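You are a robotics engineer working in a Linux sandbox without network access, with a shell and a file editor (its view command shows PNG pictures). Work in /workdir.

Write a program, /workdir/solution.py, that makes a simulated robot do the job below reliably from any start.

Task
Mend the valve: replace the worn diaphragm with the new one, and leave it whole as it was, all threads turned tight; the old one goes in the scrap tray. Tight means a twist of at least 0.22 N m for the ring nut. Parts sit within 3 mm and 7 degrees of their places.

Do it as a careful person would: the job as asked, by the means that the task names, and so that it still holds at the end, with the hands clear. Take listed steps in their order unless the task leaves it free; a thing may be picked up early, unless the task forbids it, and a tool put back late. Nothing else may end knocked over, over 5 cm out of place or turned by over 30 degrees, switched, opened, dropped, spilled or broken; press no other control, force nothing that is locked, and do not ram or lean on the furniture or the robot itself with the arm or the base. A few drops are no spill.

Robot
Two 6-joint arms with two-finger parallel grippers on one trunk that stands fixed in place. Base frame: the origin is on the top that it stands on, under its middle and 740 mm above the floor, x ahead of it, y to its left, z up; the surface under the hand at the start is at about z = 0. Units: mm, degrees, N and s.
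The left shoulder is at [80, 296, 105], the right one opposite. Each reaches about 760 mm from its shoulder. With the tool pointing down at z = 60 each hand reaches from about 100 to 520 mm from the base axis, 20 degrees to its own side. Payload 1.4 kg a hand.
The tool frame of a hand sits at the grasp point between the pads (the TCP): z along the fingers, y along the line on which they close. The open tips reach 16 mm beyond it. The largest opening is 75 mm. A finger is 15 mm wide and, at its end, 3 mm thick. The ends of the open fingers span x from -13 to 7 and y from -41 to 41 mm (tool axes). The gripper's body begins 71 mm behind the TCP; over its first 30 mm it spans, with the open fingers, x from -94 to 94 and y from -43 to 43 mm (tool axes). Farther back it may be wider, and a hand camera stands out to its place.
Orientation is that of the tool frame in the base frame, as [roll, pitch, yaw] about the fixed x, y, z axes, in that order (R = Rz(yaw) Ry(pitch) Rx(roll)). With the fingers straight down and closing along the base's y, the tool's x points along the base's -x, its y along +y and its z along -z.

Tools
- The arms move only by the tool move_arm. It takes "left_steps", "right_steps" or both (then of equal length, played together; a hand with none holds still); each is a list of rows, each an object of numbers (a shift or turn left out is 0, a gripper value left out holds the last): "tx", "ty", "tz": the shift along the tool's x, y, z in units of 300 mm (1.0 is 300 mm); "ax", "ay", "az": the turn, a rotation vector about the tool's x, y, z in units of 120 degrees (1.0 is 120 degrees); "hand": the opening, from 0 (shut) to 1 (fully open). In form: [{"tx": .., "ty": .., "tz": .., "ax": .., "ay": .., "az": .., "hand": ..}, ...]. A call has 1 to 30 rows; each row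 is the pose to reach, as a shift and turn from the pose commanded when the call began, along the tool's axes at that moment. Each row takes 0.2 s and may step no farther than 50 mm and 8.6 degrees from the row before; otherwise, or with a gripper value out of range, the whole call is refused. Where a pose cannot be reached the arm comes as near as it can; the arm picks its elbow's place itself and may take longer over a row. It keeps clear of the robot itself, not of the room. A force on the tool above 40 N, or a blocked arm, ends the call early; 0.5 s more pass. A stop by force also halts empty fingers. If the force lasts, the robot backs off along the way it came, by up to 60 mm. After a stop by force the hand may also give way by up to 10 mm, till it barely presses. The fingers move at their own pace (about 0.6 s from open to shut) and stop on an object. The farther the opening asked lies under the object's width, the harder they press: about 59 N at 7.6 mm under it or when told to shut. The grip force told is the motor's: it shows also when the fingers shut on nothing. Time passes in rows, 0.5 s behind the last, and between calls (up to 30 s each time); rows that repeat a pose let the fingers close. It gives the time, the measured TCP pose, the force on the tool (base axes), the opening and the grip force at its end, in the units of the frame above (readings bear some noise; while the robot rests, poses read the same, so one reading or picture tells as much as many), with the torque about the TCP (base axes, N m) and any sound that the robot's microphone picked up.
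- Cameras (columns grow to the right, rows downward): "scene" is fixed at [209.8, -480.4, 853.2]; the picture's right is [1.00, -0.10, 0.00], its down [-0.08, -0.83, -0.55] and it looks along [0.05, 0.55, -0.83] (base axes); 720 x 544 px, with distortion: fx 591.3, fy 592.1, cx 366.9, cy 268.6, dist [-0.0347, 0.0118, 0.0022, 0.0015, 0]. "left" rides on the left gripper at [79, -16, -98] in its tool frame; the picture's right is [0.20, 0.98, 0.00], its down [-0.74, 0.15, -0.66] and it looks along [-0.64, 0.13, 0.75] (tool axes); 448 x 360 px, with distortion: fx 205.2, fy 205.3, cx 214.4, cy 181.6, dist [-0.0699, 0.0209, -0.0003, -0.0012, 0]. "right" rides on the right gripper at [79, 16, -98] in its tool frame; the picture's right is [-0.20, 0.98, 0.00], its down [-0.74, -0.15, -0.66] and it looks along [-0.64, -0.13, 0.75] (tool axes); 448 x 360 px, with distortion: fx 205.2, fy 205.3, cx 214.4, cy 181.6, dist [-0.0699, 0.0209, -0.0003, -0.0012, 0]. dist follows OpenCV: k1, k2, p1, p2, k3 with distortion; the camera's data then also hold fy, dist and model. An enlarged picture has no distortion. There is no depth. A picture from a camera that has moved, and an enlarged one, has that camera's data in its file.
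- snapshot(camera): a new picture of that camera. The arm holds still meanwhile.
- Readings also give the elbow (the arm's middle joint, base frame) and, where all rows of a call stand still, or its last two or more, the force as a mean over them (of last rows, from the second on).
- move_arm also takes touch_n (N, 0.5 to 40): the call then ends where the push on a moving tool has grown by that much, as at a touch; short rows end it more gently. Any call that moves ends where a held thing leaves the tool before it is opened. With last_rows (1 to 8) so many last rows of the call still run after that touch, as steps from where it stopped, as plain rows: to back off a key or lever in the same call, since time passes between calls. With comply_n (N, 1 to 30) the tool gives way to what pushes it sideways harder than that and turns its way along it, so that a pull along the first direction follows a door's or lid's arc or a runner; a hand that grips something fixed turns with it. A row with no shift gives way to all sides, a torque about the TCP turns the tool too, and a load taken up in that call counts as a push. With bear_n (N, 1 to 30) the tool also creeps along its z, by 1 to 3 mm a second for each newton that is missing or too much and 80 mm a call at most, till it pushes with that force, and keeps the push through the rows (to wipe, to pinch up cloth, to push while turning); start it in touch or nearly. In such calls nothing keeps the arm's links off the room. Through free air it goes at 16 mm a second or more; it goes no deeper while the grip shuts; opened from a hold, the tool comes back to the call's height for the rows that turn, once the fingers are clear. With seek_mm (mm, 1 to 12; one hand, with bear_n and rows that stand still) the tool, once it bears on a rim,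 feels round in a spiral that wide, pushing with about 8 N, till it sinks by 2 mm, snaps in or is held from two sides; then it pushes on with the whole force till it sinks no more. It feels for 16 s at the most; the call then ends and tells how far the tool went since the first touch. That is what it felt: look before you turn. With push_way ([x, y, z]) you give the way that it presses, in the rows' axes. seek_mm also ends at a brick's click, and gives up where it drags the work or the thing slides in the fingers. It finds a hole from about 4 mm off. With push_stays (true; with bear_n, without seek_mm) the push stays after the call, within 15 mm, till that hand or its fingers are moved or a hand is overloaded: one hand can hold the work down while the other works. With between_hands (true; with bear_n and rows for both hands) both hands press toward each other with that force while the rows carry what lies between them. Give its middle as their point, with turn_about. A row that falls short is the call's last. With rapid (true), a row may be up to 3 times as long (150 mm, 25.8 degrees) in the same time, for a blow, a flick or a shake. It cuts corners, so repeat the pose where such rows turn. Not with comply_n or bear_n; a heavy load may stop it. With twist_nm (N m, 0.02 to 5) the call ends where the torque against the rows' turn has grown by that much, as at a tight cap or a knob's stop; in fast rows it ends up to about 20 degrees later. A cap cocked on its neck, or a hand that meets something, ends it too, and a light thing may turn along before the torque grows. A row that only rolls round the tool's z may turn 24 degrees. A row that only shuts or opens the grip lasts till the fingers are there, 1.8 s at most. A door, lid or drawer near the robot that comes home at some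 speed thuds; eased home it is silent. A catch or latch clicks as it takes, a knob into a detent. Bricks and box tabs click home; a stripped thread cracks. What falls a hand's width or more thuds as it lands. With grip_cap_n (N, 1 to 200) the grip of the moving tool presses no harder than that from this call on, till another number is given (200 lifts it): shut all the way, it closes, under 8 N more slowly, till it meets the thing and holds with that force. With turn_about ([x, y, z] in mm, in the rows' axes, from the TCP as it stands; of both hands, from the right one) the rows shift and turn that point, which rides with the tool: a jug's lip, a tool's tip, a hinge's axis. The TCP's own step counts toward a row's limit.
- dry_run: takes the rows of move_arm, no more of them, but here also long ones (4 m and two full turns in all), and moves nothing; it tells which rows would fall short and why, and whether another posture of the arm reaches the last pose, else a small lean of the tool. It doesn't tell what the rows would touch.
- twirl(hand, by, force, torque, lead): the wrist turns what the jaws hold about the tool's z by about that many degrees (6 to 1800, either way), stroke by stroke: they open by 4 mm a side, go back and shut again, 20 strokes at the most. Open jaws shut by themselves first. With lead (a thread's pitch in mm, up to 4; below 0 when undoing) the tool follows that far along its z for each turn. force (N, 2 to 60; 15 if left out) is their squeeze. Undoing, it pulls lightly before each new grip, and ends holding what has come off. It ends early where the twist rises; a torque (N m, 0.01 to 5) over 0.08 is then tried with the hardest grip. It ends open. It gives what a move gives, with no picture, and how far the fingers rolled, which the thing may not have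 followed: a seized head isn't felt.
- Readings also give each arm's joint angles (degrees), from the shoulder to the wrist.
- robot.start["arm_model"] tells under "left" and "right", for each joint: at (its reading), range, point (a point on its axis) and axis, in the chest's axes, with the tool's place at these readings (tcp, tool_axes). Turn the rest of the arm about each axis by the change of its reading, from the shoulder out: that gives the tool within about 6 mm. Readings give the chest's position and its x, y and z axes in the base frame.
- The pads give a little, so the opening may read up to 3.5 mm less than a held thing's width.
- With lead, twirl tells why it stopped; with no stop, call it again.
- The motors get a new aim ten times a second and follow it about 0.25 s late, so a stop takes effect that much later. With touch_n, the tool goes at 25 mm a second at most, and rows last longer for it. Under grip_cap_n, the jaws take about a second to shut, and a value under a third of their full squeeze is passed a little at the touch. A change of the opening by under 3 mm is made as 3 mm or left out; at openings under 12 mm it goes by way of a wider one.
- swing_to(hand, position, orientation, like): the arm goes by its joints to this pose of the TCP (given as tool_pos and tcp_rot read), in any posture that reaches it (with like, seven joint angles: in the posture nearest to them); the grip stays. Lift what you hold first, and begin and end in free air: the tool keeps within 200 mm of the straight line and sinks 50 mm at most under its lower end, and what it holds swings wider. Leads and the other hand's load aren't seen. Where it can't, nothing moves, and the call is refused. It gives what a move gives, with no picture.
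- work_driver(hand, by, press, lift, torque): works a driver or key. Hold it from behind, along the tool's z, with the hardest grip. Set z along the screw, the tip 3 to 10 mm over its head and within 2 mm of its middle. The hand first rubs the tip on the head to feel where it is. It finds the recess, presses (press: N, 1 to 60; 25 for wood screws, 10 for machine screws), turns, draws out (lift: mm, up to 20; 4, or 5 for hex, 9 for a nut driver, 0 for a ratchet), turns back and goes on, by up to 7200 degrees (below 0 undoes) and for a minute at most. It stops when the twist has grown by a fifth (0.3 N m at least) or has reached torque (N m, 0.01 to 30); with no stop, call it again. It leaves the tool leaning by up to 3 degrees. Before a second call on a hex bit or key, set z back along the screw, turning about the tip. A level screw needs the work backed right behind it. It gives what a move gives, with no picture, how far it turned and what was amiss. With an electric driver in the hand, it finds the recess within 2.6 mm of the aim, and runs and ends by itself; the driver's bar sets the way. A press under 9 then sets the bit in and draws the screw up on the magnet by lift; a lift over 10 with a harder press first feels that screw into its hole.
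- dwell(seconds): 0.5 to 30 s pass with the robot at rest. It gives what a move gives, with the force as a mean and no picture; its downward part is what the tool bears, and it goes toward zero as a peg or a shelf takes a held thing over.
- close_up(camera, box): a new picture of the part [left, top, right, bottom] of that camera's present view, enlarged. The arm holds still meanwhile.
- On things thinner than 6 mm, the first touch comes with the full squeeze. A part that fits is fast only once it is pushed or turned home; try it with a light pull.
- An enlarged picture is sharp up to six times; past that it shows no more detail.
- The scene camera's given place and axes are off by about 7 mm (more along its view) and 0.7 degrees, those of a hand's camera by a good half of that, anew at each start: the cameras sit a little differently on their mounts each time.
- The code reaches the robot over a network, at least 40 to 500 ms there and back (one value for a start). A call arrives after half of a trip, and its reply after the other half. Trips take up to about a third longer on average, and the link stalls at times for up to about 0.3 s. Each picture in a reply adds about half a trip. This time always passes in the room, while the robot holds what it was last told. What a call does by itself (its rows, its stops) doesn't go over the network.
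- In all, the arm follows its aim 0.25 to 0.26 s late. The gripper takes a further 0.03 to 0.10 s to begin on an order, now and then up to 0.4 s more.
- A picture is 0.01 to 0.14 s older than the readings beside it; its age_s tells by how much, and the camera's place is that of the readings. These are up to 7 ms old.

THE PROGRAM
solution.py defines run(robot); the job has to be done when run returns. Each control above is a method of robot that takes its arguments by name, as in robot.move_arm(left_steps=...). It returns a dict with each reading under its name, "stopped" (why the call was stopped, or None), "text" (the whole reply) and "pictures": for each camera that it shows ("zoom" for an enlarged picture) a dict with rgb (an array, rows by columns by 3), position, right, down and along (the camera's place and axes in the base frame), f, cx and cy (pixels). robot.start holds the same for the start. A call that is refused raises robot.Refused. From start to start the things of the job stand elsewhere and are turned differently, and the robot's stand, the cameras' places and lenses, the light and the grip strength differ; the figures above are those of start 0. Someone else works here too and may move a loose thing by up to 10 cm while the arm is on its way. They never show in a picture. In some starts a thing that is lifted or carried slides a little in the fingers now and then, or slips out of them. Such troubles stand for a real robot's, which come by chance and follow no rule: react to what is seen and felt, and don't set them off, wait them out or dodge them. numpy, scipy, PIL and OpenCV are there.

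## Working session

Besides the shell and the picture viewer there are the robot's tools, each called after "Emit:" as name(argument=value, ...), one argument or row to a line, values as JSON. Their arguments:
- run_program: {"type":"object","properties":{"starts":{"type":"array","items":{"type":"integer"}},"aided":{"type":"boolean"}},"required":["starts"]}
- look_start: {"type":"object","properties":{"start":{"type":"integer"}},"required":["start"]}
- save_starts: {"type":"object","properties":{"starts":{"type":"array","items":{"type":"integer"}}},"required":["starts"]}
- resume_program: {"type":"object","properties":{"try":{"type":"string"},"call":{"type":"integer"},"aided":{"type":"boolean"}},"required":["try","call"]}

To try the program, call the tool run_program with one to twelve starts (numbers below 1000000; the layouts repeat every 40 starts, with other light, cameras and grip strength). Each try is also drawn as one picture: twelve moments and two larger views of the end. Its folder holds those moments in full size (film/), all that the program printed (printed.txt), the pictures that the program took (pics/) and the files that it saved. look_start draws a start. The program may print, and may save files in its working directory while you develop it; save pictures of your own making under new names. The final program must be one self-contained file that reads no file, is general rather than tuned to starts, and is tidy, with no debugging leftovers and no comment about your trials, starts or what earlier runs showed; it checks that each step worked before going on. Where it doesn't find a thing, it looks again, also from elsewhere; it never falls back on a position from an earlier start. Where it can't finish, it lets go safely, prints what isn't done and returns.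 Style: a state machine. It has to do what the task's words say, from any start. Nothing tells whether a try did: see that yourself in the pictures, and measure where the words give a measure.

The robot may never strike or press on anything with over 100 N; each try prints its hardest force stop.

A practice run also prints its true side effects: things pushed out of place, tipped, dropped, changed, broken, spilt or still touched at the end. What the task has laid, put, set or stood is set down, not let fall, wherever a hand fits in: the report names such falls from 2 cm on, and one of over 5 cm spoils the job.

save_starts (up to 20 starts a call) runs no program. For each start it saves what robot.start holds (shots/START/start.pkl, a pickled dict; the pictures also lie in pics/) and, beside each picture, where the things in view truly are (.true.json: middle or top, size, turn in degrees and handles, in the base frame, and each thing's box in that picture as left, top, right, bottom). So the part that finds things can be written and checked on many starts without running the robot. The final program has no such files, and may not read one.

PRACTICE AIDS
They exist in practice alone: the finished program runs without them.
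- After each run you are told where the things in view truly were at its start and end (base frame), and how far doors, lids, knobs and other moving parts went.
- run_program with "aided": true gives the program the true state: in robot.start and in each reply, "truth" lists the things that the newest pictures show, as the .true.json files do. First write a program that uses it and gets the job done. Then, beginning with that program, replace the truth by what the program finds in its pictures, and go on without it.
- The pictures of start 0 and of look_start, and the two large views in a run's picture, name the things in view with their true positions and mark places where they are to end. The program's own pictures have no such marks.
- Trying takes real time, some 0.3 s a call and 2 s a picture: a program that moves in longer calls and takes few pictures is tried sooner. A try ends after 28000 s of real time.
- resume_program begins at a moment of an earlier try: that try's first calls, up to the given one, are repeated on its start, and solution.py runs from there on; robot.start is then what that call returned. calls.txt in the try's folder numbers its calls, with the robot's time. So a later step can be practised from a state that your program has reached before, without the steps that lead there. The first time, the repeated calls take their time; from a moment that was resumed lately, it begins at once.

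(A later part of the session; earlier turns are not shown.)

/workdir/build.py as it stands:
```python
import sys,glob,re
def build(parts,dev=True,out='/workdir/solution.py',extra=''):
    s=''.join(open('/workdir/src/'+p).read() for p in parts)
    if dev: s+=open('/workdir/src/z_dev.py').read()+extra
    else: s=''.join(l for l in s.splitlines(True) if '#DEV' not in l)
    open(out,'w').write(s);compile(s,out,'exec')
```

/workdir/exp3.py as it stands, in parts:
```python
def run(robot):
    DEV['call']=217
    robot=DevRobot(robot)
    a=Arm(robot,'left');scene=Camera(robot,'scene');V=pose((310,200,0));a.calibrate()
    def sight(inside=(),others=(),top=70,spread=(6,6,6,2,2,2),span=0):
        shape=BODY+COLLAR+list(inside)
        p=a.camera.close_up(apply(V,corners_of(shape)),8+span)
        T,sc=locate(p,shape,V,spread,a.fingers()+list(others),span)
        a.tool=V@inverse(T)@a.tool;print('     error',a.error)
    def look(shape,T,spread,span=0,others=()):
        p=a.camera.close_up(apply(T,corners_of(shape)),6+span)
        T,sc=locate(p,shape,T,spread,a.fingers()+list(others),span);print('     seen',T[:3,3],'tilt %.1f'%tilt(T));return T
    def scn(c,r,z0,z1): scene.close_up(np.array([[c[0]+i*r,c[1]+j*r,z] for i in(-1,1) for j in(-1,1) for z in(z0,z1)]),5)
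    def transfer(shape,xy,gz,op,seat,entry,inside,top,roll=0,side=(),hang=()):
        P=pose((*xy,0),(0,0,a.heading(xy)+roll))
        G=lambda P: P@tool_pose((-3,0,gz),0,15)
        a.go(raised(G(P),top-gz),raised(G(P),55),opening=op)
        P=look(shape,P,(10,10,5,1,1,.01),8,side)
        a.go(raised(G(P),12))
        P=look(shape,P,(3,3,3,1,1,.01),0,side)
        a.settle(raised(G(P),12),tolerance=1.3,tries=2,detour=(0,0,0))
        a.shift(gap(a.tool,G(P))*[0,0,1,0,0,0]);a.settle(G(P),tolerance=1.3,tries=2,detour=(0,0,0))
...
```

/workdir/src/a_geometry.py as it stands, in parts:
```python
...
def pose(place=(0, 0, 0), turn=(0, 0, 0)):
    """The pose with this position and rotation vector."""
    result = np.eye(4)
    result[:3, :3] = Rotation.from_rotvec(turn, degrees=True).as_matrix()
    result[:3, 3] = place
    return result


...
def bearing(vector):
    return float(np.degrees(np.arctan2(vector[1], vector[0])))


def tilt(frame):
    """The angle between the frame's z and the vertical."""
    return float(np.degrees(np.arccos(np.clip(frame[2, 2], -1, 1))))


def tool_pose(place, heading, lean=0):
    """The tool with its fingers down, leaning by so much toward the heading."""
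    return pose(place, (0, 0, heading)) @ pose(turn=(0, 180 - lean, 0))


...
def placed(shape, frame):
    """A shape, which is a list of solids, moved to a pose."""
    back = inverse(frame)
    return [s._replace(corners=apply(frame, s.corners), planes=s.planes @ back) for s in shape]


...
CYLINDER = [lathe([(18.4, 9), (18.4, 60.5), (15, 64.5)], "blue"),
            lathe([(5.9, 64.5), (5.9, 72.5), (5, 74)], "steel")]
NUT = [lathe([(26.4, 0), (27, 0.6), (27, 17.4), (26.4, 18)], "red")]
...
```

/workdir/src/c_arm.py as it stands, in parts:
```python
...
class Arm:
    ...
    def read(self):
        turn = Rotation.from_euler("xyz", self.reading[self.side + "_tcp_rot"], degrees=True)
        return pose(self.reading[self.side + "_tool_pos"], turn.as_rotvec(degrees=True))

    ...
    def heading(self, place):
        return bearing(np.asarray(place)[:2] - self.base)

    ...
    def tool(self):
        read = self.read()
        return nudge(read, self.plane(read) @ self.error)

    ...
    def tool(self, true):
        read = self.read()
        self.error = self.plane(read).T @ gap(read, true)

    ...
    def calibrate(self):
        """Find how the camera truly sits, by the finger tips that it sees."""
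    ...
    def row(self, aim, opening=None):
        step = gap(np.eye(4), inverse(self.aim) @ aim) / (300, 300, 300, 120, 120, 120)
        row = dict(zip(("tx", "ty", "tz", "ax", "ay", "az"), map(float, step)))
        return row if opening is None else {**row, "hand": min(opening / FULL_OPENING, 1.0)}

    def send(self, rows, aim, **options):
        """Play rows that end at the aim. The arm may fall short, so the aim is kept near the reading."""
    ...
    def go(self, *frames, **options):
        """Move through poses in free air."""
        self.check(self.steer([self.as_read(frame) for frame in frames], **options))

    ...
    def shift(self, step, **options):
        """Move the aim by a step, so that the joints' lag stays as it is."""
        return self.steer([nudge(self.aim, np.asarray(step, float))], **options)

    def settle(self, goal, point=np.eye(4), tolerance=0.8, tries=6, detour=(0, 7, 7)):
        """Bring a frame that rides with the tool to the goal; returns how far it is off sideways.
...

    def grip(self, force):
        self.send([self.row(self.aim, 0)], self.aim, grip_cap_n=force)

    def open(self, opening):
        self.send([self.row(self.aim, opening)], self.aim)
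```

View /workdir/view/m.png

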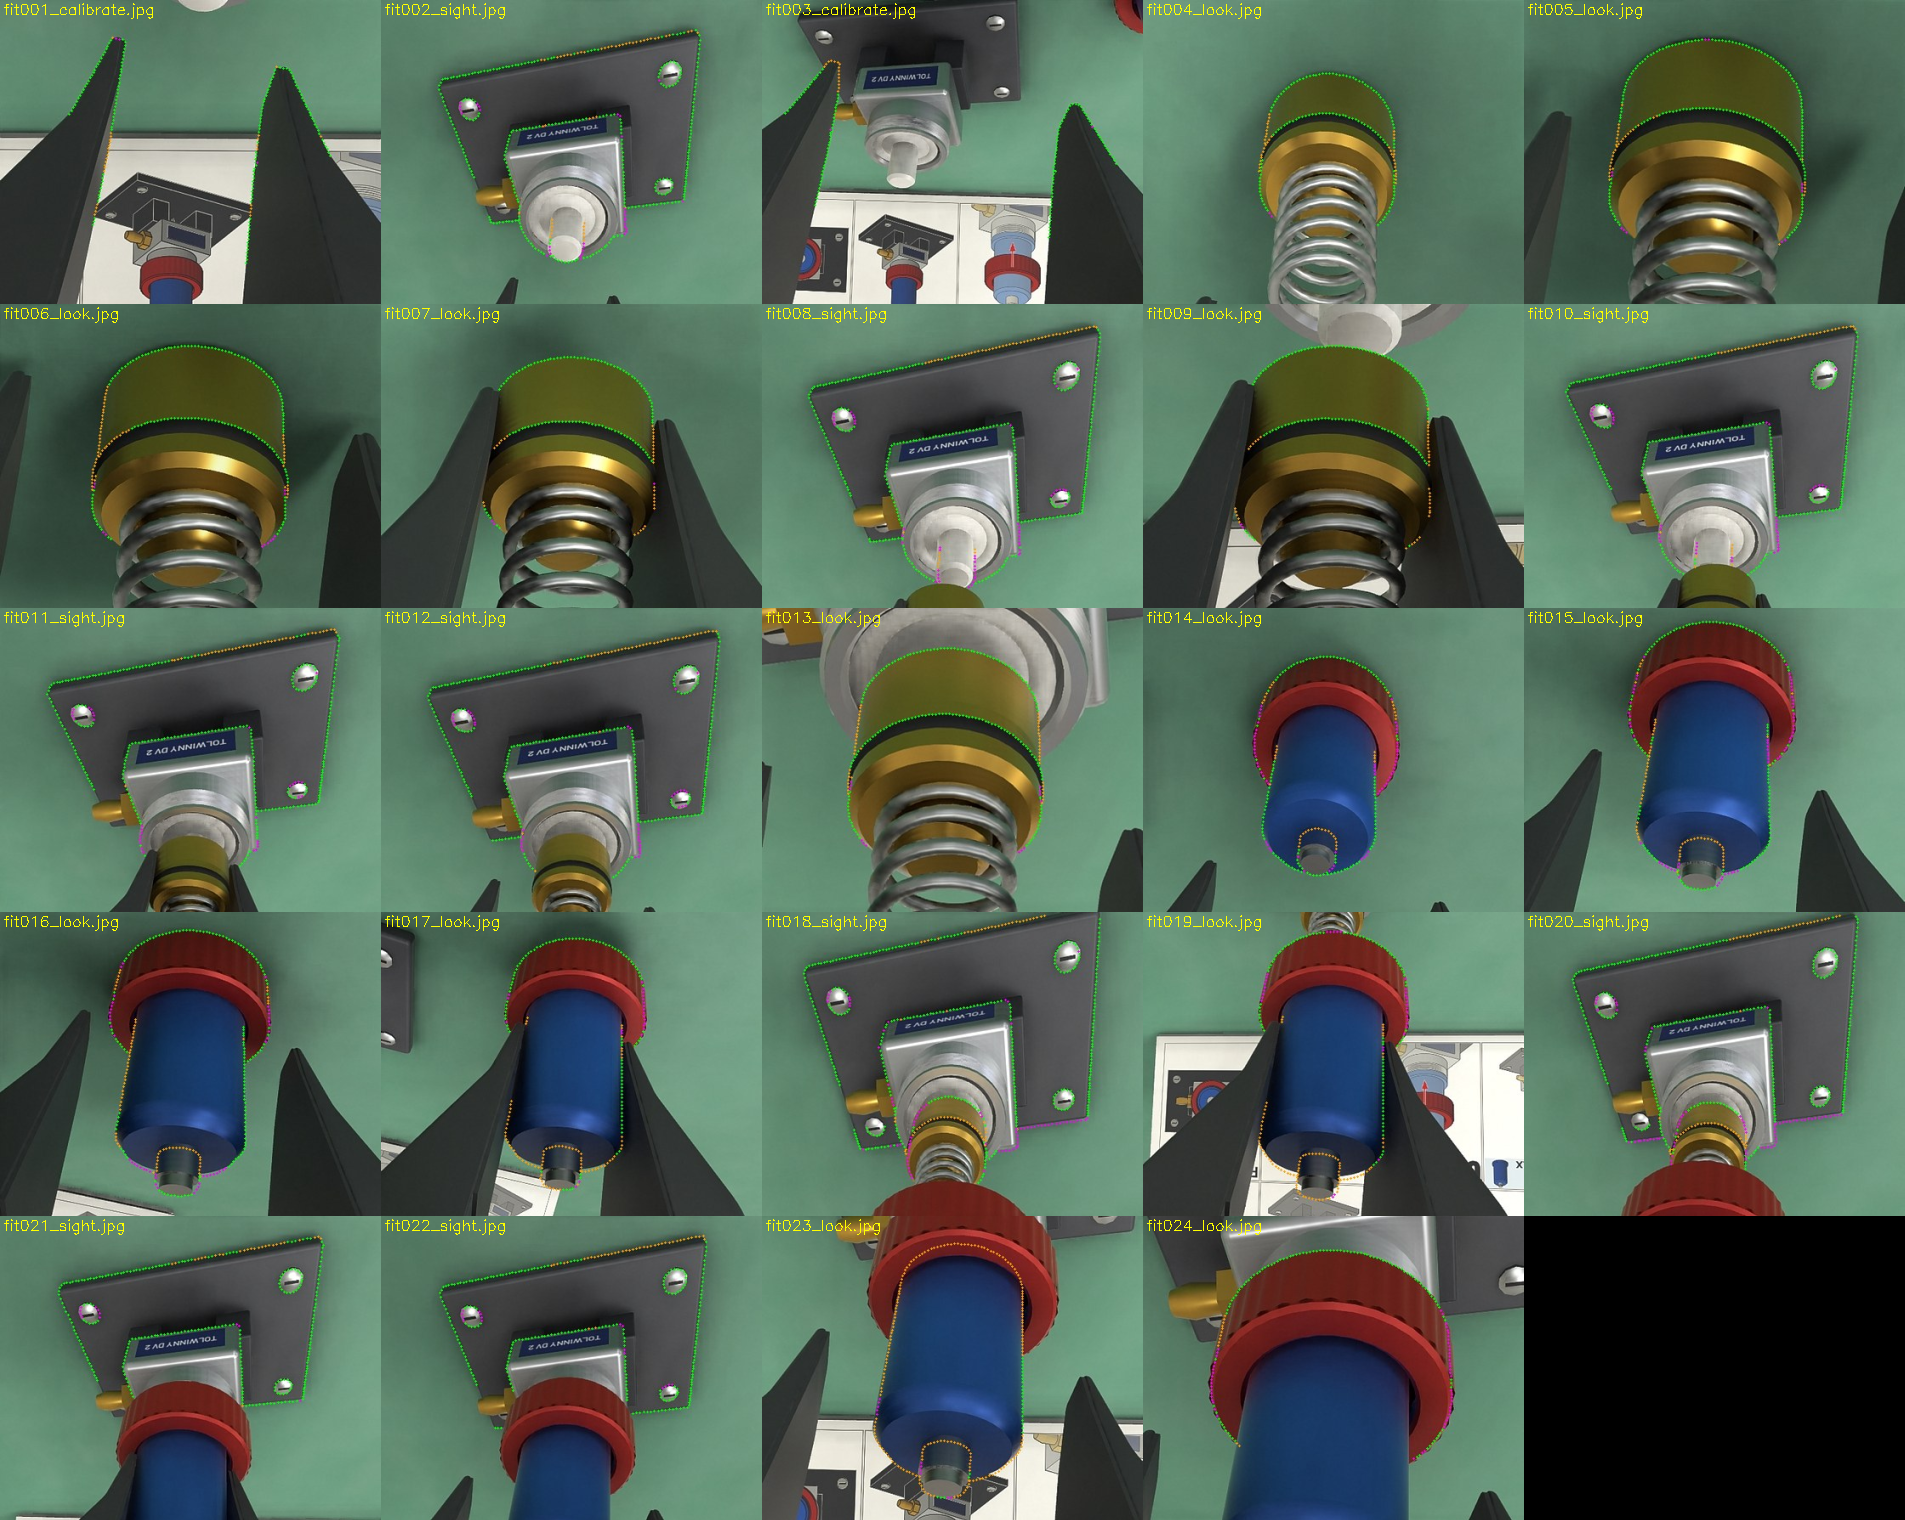

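```bash
cd /workdir && python3 - <<'E'
s=open('src/c_arm.py').read()
s=s.replace('''    def grip(self''','''    def roll(self, angle, pace=22, opening=None, **options):
        """Turn about the tool's z, clockwise from above, at so many degrees a row."""
        count = int(np.ceil(abs(angle) / pace))
        rows = [{**self.row(self.aim, opening), "az": angle * (k + 1) / count / 120} for k in range(count)]
        return self.send(rows, self.aim @ pose(turn=(0, 0, angle)), **options)

    def grip(self''')
open('src/c_arm.py','w').write(s)
s=open('exp3.py').read()
s=s.replace("DEV['call']=217","DEV['call']=286").replace(";a.calibrate()\n    def",";a.mount=pose((1.8,-1.1,-.7))@a.mount\n    def")
s=s[:s.index('    def transfer')]+'''    others=placed(NUT,pose((310,200,69)))+placed(CYLINDER,pose((310,200,70)))
    sight((),others,span=6);h=a.heading(V[:3,3])
    a.go(tool_pose((310,200,125),h,8),opening=75);a.go(tool_pose((310,200,100),h,0),tool_pose((310,200,88),h,0),pace=10)
    sight((),others);a.settle(tool_pose((310,200,88),h,0),detour=(0,0,0),tries=3)
    scn(V[:3,3],28,55,100)
    for k in range(9):
        a.roll(-110 if k==0 else -a.turned,opening=70) if k==0 else None
        if k:
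            now=(bearing(-a.tool[:3,0])-h+180)%360-180
            a.roll(now-110,opening=70)
        print('centre',a.tool[:3,3],'tilt',180-tilt(a.tool))
        a.settle(tool_pose((310,200,max(83,88-k)),h+110,0),detour=(0,0,0),tries=2,tolerance=1.2)
        a.grip(18)
        if k==0: a.shift((0,0,-4,0,0,0))
        st=None
        for part in range(4):
            st=a.roll(55,pace=11,twist_nm=0.2)
            if st: break
        scn(V[:3,3],28,55,100)
        if st: break
        a.open(70)
    print('STOPPED',k)
'''
s=s.replace("a.roll(-110 if k==0 else -a.turned,opening=70) if k==0 else None","a.roll(-110,opening=70) if k==0 else None")
open('exp4.py','w').write(s)
E
python3 -c "
from build import build
build(['a_geometry.py','b_vision.py','c_arm.py'],extra=open('exp4.py').read())"
```

```text
(no output)
```

Emit:
resume_program(
  try="015_start30",
  call=286,
  aided=true,
)

```text
start 30: the program ran to its end; ended at 531 s after 70 calls; force stops 0; side effects: dv nut is still touched; picture: runs/016_start30/film.png
truly, at the start (base frame, mm): new diaphragm middle [251.0, 59.0, 13.0], turned 116.0 degrees; air cylinder middle [310.0, 200.0, 107.0], turned -90.0 degrees; ring nut middle [310.0, 200.0, 72.0], turned -90.0 degrees; scrap tray top [370.0, -130.0, 4.0], turned -90.0 degrees; scrap tray middle [370.0, -130.0, 16.0], turned -90.0 degrees; leaflet middle [584.0, 189.0, 133.0], turned -96.0 degrees
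truly, at the end (base frame, mm): air cylinder middle [310.0, 199.0, 107.0], turned -96.0 degrees; ring nut middle [310.0, 200.0, 72.0], turned 56.0 degrees; worn diaphragm middle [203.0, 75.0, 12.0], turned -157.0 degrees; scrap tray top [370.0, -130.0, 4.0], turned -90.0 degrees; scrap tray middle [370.0, -130.0, 16.0], turned -90.0 degrees; leaflet middle [584.0, 189.0, 133.0], turned -96.0 degrees
1  0.  -1.2 -0.3 -0.3  0.8] F [3.3, -1.6, 0.9] M [-0.04, 0.05, -0.01] w 70.1 g 0.1  
#341 [506] l settle n1 : at [307.9 200.6  82.3] lag [ 2.1 -0.7 -0.5 -0.3 -0.3  0.8] F [-0.9, -0.3, -0.3] M [-0.04, 0.05, 0.0] w 70.1 g 0.0  
#342 [508] l grip n1 {'grip_cap_n': 18}: at [310.7 200.   82. ] lag [-0.7 -0.1 -0.2 -0.2  0.3  0.6] F [-2.5, -0.6, -1.0] M [-0.03, -0.15, 0.06] w 53.6 g 15.4  
        TRUTH ring nut ([310.0, 200.0, 73.0], 0) 51.0
#343 [510] l roll n5 {'twist_nm': 0.2}: at [309.9 199.   82.4] lag [ 0.1  0.9 -0.6  0.6  0.7 -0.6] F [-0.4, -1.2, 0.1] M [0.27, 0.2, 0.11] w 53.6 g 16.0  
#344 [512] l roll n5 {'twist_nm': 0.2}: at [309.5 199.5  82.2] lag [ 0.5  0.4 -0.4  0.7  0.2 -0.3] F [0.4, 0.3, -0.8] M [-0.2, 0.01, 0.09] w 53.6 g 15.3  
#345 [513] l roll n5 {'twist_nm': 0.2}: at [309.6 200.4  81.5] lag [ 0.4 -0.5  0.3  0.2 -0.8 -0.7] F [2.8, -2.5, 0.2] M [0.04, -0.29, 0.14] w 53.6 g 15.5  
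#346 [515] l roll n5 {'twist_nm': 0.2}: at [309.4 200.7  80.7] lag [ 0.6 -0.8  1.1 -0.1 -0.5 -0.3] F [4.1, -1.0, -0.3] M [-0.17, -0.02, 0.1] w 53.6 g 15.8  
#348 [517] l open n1 : at [309.4 200.7  80.6] lag [ 0.6 -0.8  1.2 -0.1 -0.5 -0.2] F [1.6, -0.4, 0.5] M [-0.06, 0.03, 0.08] w 69.8 g 0.0  
#349 [520] l roll n10 : at [311.5 199.5  82.1] lag [-1.5  0.4 -0.3 -0.1  0.   1. ] F [5.7, -0.9, 1.4] M [0.0, 0.04, -0.03] w 69.8 g 0.1  
centre [311.53 199.51  82.1 ] tilt 0.5397473623193605
#350 [521] l settle n1 : at [310.6 200.1  83.4] lag [-2.1  0.4 -0.7 -0.1  0.3  0.9] F [2.0, -0.6, 0.4] M [-0.02, 0.02, 0.04] w 69.8 g 0.0  
#351 [523] l grip n1 {'grip_cap_n': 18}: at [310.7 200.4  83.1] lag [-2.2  0.1 -0.4 -0.1  0.4  0.7] F [3.0, -1.2, 1.3] M [0.09, 0.17, -0.06] w 53.9 g 15.2  
#352 [525] l roll n5 {'twist_nm': 0.2}: at [310.1 199.7  83.3] lag [-1.6  0.8 -0.6  0.5  0.8 -0.9] F [-2.9, -0.3, -0.5] M [0.18, 0.15, 0.1] w 53.9 g 15.3  
        TRUTH ring nut ([310.0, 200.0, 72.0], 0) 138.0
#353 [527] l roll n5 {'twist_nm': 0.2}: at [309.5 199.7  83.3] lag [-1.   0.8 -0.6  0.7  0.6 -0.2] F [-0.9, 0.6, 0.7] M [-0.05, -0.03, 0.08] w 53.9 g 14.6  
#354 [529] l roll n5 {'twist_nm': 0.2}: at [309.3 200.   82.4] lag [-0.8  0.5  0.3  0.  -0.7 -0.3] F [3.6, -2.0, -0.3] M [0.11, -0.22, 0.06] w 53.9 g 15.1  
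#355 [531] l roll n5 {'twist_nm': 0.2}: at [308.5 200.   81.5] lag [  0.    0.5   1.2   0.4  -1.  -17.8] F [0.1, 0.4, 0.5] M [0.04, 0.15, -0.04] w 53.3 g 15.5 STOP stopped in row 5 (left hand): the torque grew by the amount asked; the commanded pose is now the measured one 
STOPPED 6
```

```bash
cd /workdir && cat runs/016_start30/printed.txt | grep -v "air cyl\|return spr" | cut -c1-330
```

```text
        TRUTH new diaphragm ([310.0, 199.0, 75.0], 0) 146.0
        TRUTH ring nut ([310.0, 200.0, 78.0], 0) 115.0
        TRUTH worn diaphragm ([203.0, 75.0, 12.0], 118) -157.0
        TRUTH scrap tray ([370.0, -130.0, 16.0], 0) -90.0
        TRUTH leaflet ([584.0, 189.0, 133.0], 0) -96.0
     fit 1 sight  n 358 inl 0.81 x [-3.68 -0.94 -2.62 -0.58  1.56  0.62] sd [0.16 0.1  0.37 0.17 0.33 0.12]
     error [-0.34 -0.85  2.62  1.11 -1.24 -0.62]
#291 [423] l go n2 : at [315.5 197.3 128.3] lag [-5.5  2.7 -3.3  0.5  0.8 -0.1] F [0.9, 0.7, 2.3] M [-0.03, 0.09, -0.05] w 74.7 g 0.0  
#292 [424] l go n5 : at [309.9 200.4  92.6] lag [ 0.1 -0.4 -4.6  0.2  1.  -0.6] F [0.0, 0.9, 2.0] M [-0.01, 0.03, 0.02] w 74.7 g 0.0  
     fit 2 sight  n 350 inl 0.90 x [-0.96  0.55  0.93  0.12  0.4   0.32] sd [0.13 0.1  0.27 0.15 0.26 0.12]
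     error [ 0.34 -1.04  1.7   1.15 -1.65 -0.94]
#294 [426] l settle n1 : at [310.6 200.2  87.2] lag [-0.5 -0.3 -2.2  0.1  0.7 -0.6] F [-2.2, 1.0, -0.5] M [0.03, -0.02, 0.07] w 74.7 g 0.1  
#296 [428] l roll n5 : at [311.2 199.7  83. ] lag [-1.1  0.2  2.  -0.2 -0.1  0. ] F [3.6, 0.0, 1.7] M [-0.03, 0.01, -0.05] w 69.8 g 0.0  
centre [311.23 199.71  83.  ] tilt 0.4596297154533886
#297 [430] l settle n1 : at [308.6 200.4  85.5] lag [ 0.3 -0.1  4.5 -0.2 -0.3 -0.1] F [1.6, -0.2, 0.3] M [-0.03, -0.04, -0.02] w 69.8 g 0.1  
#298 [430] l settle n1 : at [307.1 200.3  85.4] lag [ 3.  -0.5  5.6 -0.4 -0.6 -0.1] F [-0.9, 0.9, -1.4] M [-0.03, -0.04, -0.05] w 69.8 g 0.2  
#299 [432] l grip n1 {'grip_cap_n': 18}: at [310.3 200.1  87.2] lag [-1.8 -0.   0.8 -0.3  0.2 -0.1] F [-0.7, -1.2, 0.6] M [0.0, -0.02, -0.02] w 53.6 g 14.6  
#300 [434] l shift n1 : at [310.8 200.8  87.1] lag [-2.3 -0.7 -3.1 -0.3  0.3 -0.2] F [3.5, -0.6, 2.2] M [-0.02, 0.01, 0.03] w 53.6 g 14.6  
#301 [436] l roll n5 {'twist_nm': 0.2}: at [310.5 199.8  87.2] lag [-1.5  0.4 -2.5  0.6  1.  -1.5] F [-3.3, 0.9, 0.2] M [0.15, -0.04, 0.04] w 53.9 g 15.4  
#302 [438] l roll n5 {'twist_nm': 0.2}: at [310.  199.4  86.7] lag [-1.   0.8 -2.   0.5  0.3 -0.7] F [-1.9, 2.8, 0.1] M [-0.2, -0.04, 0.1] w 53.6 g 14.9  
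#303 [439] l roll n5 {'twist_nm': 0.2}: at [309.6 199.3  85.8] lag [-0.6  0.9 -1.1 -0.2 -1.  -0.6] F [1.2, 0.6, 0.5] M [-0.04, -0.02, 0.12] w 53.6 g 14.5  
        TRUTH ring nut ([310.0, 200.0, 77.0], 0) -102.0
#304 [441] l roll n5 {'twist_nm': 0.2}: at [308.9 200.3  84.6] lag [ 0.1 -0.1  0.1 -0.4 -1.1 -0.5] F [3.6, -2.8, 1.1] M [-0.19, -0.06, 0.11] w 53.6 g 14.9  
#306 [443] l open n1 : at [308.8 200.3  85.4] lag [ 0.2 -0.1 -0.7 -0.2 -0.7 -0.1] F [2.4, -0.5, 0.4] M [0.04, 0.04, 0.08] w 69.8 g 0.1  
#307 [446] l roll n10 : at [310.6 201.   85.8] lag [-1.6 -0.8 -1.1 -0.4 -0.2  1.1] F [0.9, -1.1, 0.8] M [-0.01, -0.05, -0.05] w 69.8 g 0.0  
centre [310.64 201.01  85.8 ] tilt 0.5560119616719135
#308 [448] l grip n1 {'grip_cap_n': 18}: at [311.  201.3  85.7] lag [-2.  -1.1 -1.  -0.4 -0.1  0.6] F [2.3, -2.1, 0.6] M [0.07, 0.05, 0.03] w 53.3 g 16.1  
#309 [450] l roll n5 {'twist_nm': 0.2}: at [310.3 199.5  85.8] lag [-1.3  0.7 -1.1  0.3  0.4 -0.7] F [-3.6, 0.9, 0.0] M [0.07, -0.08, 0.12] w 53.3 g 16.1  
#310 [452] l roll n5 {'twist_nm': 0.2}: at [309.8 199.6  85.7] lag [-0.8  0.6 -1.   0.7  0.3 -0.6] F [-3.4, 2.3, 0.6] M [-0.2, 0.04, 0.13] w 53.3 g 16.0  
#311 [454] l roll n5 {'twist_nm': 0.2}: at [309.6 199.6  84.7] lag [-0.6  0.6  0.  -0.3 -1.  -0.8] F [3.3, -1.5, 0.0] M [0.1, -0.32, 0.09] w 53.3 g 16.1  
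        TRUTH ring nut ([310.0, 200.0, 76.0], 0) 38.0
#312 [455] l roll n5 {'twist_nm': 0.2}: at [308.9 200.4  83.5] lag [ 0.1 -0.2  1.2 -0.1 -0.9  0. ] F [4.5, -3.3, 0.3] M [-0.02, 0.12, 0.13] w 53.3 g 15.8  
#314 [457] l open n1 : at [309.  200.6  85.8] lag [ 0.  -0.4 -1.1  0.2 -0.3  0. ] F [1.5, -1.8, 0.8] M [-0.01, 0.07, 0.04] w 70.1 g 0.0  
#315 [460] l roll n11 : at [311.  200.1  86.4] lag [-2.   0.1 -1.7 -0.   0.1  1.4] F [2.9, -1.6, 0.6] M [0.0, 0.03, -0.05] w 70.1 g 0.1  
centre [311.04 200.11  86.4 ] tilt 0.5537624334828593
#316 [462] l grip n1 {'grip_cap_n': 18}: at [311.  201.2  86.1] lag [-2.  -1.  -1.4 -0.   0.1  0.8] F [3.2, -0.6, 0.8] M [0.07, 0.07, -0.05] w 53.9 g 15.8  
#317 [465] l roll n5 {'twist_nm': 0.2}: at [310.5 199.8  86.2] lag [-1.5  0.4 -1.5  0.5  0.7 -1.2] F [-3.2, -0.7, -0.2] M [0.24, 0.14, 0.1] w 53.9 g 16.1  
#318 [466] l roll n5 {'twist_nm': 0.2}: at [310.1 199.9  86. ] lag [-1.1  0.3 -1.3  0.7  0.4 -0.4] F [-0.5, -0.5, 0.1] M [0.07, -0.09, 0.15] w 53.9 g 15.9  
#319 [468] l roll n5 {'twist_nm': 0.2}: at [309.4 199.4  85.2] lag [-0.4  0.8 -0.5 -0.1 -0.8 -0.4] F [2.4, -1.4, 0.6] M [0.02, -0.28, 0.14] w 53.9 g 15.8  
#320 [470] l roll n5 {'twist_nm': 0.2}: at [308.9 200.5  84. ] lag [ 0.1 -0.3  0.7 -0.2 -0.8 -0.4] F [2.4, -1.9, 0.8] M [-0.28, -0.2, 0.11] w 53.9 g 16.1  
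#322 [472] l open n1 : at [309.2 200.5  84. ] lag [-0.2 -0.3  0.7 -0.1 -0.8  0.1] F [2.6, -0.9, 0.1] M [-0.02, -0.03, 0.06] w 69.8 g 0.0  
#323 [475] l roll n11 : at [311.  199.7  86.7] lag [-2.   0.5 -2.  -0.3 -0.3  1.2] F [6.0, -2.3, 0.9] M [0.04, 0.04, -0.04] w 69.8 g 0.1  
centre [311.03 199.71  86.7 ] tilt 0.4398017253051023
#324 [477] l grip n1 {'grip_cap_n': 18}: at [311.  200.2  86.8] lag [-2.   0.  -2.1 -0.3 -0.   0.7] F [2.4, -2.9, 0.1] M [0.12, 0.02, -0.01] w 53.9 g 15.2  
        TRUTH ring nut ([310.0, 200.0, 75.0], 0) 127.0
#325 [479] l roll n5 {'twist_nm': 0.2}: at [309.7 199.4  86.8] lag [-0.7  0.8 -2.1  0.4  0.1 -0.7] F [-5.5, 0.9, -0.3] M [-0.17, -0.16, 0.11] w 53.9 g 15.2  
#326 [481] l roll n5 {'twist_nm': 0.2}: at [309.3 199.6  86.4] lag [-0.3  0.6 -1.7  0.5 -0.1 -0.7] F [-4.4, 2.9, 0.5] M [-0.15, -0.03, 0.08] w 53.9 g 14.6  
#327 [483] l roll n5 {'twist_nm': 0.2}: at [309.4 200.2  85.6] lag [-0.4  0.  -0.9 -0.4 -0.8 -0.9] F [3.7, -0.7, 0.2] M [-0.1, 0.21, 0.11] w 53.9 g 14.9  
#328 [485] l roll n5 {'twist_nm': 0.2}: at [309.4 201.1  84.4] lag [-0.4 -0.9  0.3 -0.4 -0.6 -0.3] F [4.1, -2.4, 0.7] M [-0.04, 0.09, 0.05] w 53.9 g 15.2  
#330 [486] l open n1 : at [309.4 200.7  84.9] lag [-0.4 -0.5 -0.2 -0.3 -0.6  0.2] F [3.1, -0.6, 0.2] M [-0.01, 0.05, 0.03] w 69.8 g 0.1  
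#331 [489] l roll n11 : at [311.1 200.2  85.7] lag [-2.1  0.  -1.  -0.1  0.1  1. ] F [5.5, -1.2, 2.4] M [0.02, 0.06, -0.04] w 69.8 g 0.1  
centre [311.14 200.21  85.7 ] tilt 0.5435922151547459
#332 [491] l grip n1 {'grip_cap_n': 18}: at [311.  200.4  86. ] lag [-2.  -0.2 -1.3 -0.1  0.2  0.9] F [3.2, -1.5, 1.5] M [0.02, 0.09, -0.02] w 53.3 g 16.2  
        TRUTH ring nut ([310.0, 200.0, 74.0], 0) -90.0
#333 [494] l roll n5 {'twist_nm': 0.2}: at [309.8 199.2  86.2] lag [-0.8  1.  -1.5  0.6  0.4 -0.7] F [-3.1, 0.0, 0.5] M [0.2, 0.14, 0.1] w 53.3 g 16.0  
#334 [496] l roll n5 {'twist_nm': 0.2}: at [309.1 199.8  86.1] lag [-0.1  0.4 -1.4  0.8  0.4 -0.4] F [-4.3, 0.9, 0.3] M [0.13, -0.08, 0.1] w 53.3 g 15.4  
#335 [497] l roll n5 {'twist_nm': 0.2}: at [309.4 200.5  85. ] lag [-0.4 -0.3 -0.3 -0.2 -0.6 -0.4] F [1.7, -0.3, 1.2] M [-0.13, -0.13, 0.12] w 53.3 g 15.6  
#336 [499] l roll n5 {'twist_nm': 0.2}: at [309.6 201.4  84. ] lag [-0.6 -1.2  0.7 -0.3 -0.7 -0.2] F [2.0, -1.7, 0.0] M [-0.26, -0.22, 0.15] w 53.3 g 16.1  
#338 [501] l open n1 : at [310.1 201.3  84.5] lag [-1.1 -1.1  0.2 -0.2 -0.5  0.2] F [2.7, -2.1, 0.5] M [0.02, 0.03, 0.04] w 70.1 g 0.1  
#339 [504] l roll n10 : at [312.  199.2  87. ] lag [-3.   1.  -2.3 -0.2  0.3  1. ] F [3.4, -0.5, 0.5] M [-0.06, -0.03, -0.05] w 70.1 g 0.1  
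centre [312.03 199.21  87.  ] tilt 0.8406079416953958
#340 [505] l settle n1 : at [307.6 200.8  82.4] lag [ 0.1  0.  -1.2 -0.3 -0.3  0.8] F [3.3, -1.6, 0.9] M [-0.04, 0.05, -0.01] w 70.1 g 0.1  
#341 [506] l settle n1 : at [307.9 200.6  82.3] lag [ 2.1 -0.7 -0.5 -0.3 -0.3  0.8] F [-0.9, -0.3, -0.3] M [-0.04, 0.05, 0.0] w 70.1 g 0.0  
#342 [508] l grip n1 {'grip_cap_n': 18}: at [310.7 200.   82. ] lag [-0.7 -0.1 -0.2 -0.2  0.3  0.6] F [-2.5, -0.6, -1.0] M [-0.03, -0.15, 0.06] w 53.6 g 15.4  
        TRUTH ring nut ([310.0, 200.0, 73.0], 0) 51.0
#343 [510] l roll n5 {'twist_nm': 0.2}: at [309.9 199.   82.4] lag [ 0.1  0.9 -0.6  0.6  0.7 -0.6] F [-0.4, -1.2, 0.1] M [0.27, 0.2, 0.11] w 53.6 g 16.0  
#344 [512] l roll n5 {'twist_nm': 0.2}: at [309.5 199.5  82.2] lag [ 0.5  0.4 -0.4  0.7  0.2 -0.3] F [0.4, 0.3, -0.8] M [-0.2, 0.01, 0.09] w 53.6 g 15.3  
#345 [513] l roll n5 {'twist_nm': 0.2}: at [309.6 200.4  81.5] lag [ 0.4 -0.5  0.3  0.2 -0.8 -0.7] F [2.8, -2.5, 0.2] M [0.04, -0.29, 0.14] w 53.6 g 15.5  
#346 [515] l roll n5 {'twist_nm': 0.2}: at [309.4 200.7  80.7] lag [ 0.6 -0.8  1.1 -0.1 -0.5 -0.3] F [4.1, -1.0, -0.3] M [-0.17, -0.02, 0.1] w 53.6 g 15.8  
#348 [517] l open n1 : at [309.4 200.7  80.6] lag [ 0.6 -0.8  1.2 -0.1 -0.5 -0.2] F [1.6, -0.4, 0.5] M [-0.06, 0.03, 0.08] w 69.8 g 0.0  
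#349 [520] l roll n10 : at [311.5 199.5  82.1] lag [-1.5  0.4 -0.3 -0.1  0.   1. ] F [5.7, -0.9, 1.4] M [0.0, 0.04, -0.03] w 69.8 g 0.1  
centre [311.53 199.51  82.1 ] tilt 0.5397473623193605
#350 [521] l settle n1 : at [310.6 200.1  83.4] lag [-2.1  0.4 -0.7 -0.1  0.3  0.9] F [2.0, -0.6, 0.4] M [-0.02, 0.02, 0.04] w 69.8 g 0.0  
#351 [523] l grip n1 {'grip_cap_n': 18}: at [310.7 200.4  83.1] lag [-2.2  0.1 -0.4 -0.1  0.4  0.7] F [3.0, -1.2, 1.3] M [0.09, 0.17, -0.06] w 53.9 g 15.2  
#352 [525] l roll n5 {'twist_nm': 0.2}: at [310.1 199.7  83.3] lag [-1.6  0.8 -0.6  0.5  0.8 -0.9] F [-2.9, -0.3, -0.5] M [0.18, 0.15, 0.1] w 53.9 g 15.3  
        TRUTH ring nut ([310.0, 200.0, 72.0], 0) 138.0
#353 [527] l roll n5 {'twist_nm': 0.2}: at [309.5 199.7  83.3] lag [-1.   0.8 -0.6  0.7  0.6 -0.2] F [-0.9, 0.6, 0.7] M [-0.05, -0.03, 0.08] w 53.9 g 14.6  
#354 [529] l roll n5 {'twist_nm': 0.2}: at [309.3 200.   82.4] lag [-0.8  0.5  0.3  0.  -0.7 -0.3] F [3.6, -2.0, -0.3] M [0.11, -0.22, 0.06] w 53.9 g 15.1  
#355 [531] l roll n5 {'twist_nm': 0.2}: at [308.5 200.   81.5] lag [  0.    0.5   1.2   0.4  -1.  -17.8] F [0.1, 0.4, 0.5] M [0.04, 0.15, -0.04] w 53.3 g 15.5 STOP stopped in row 5 (left hand): the torque grew by the amount asked; the commanded pose is now the measured one 
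STOPPED 6
```

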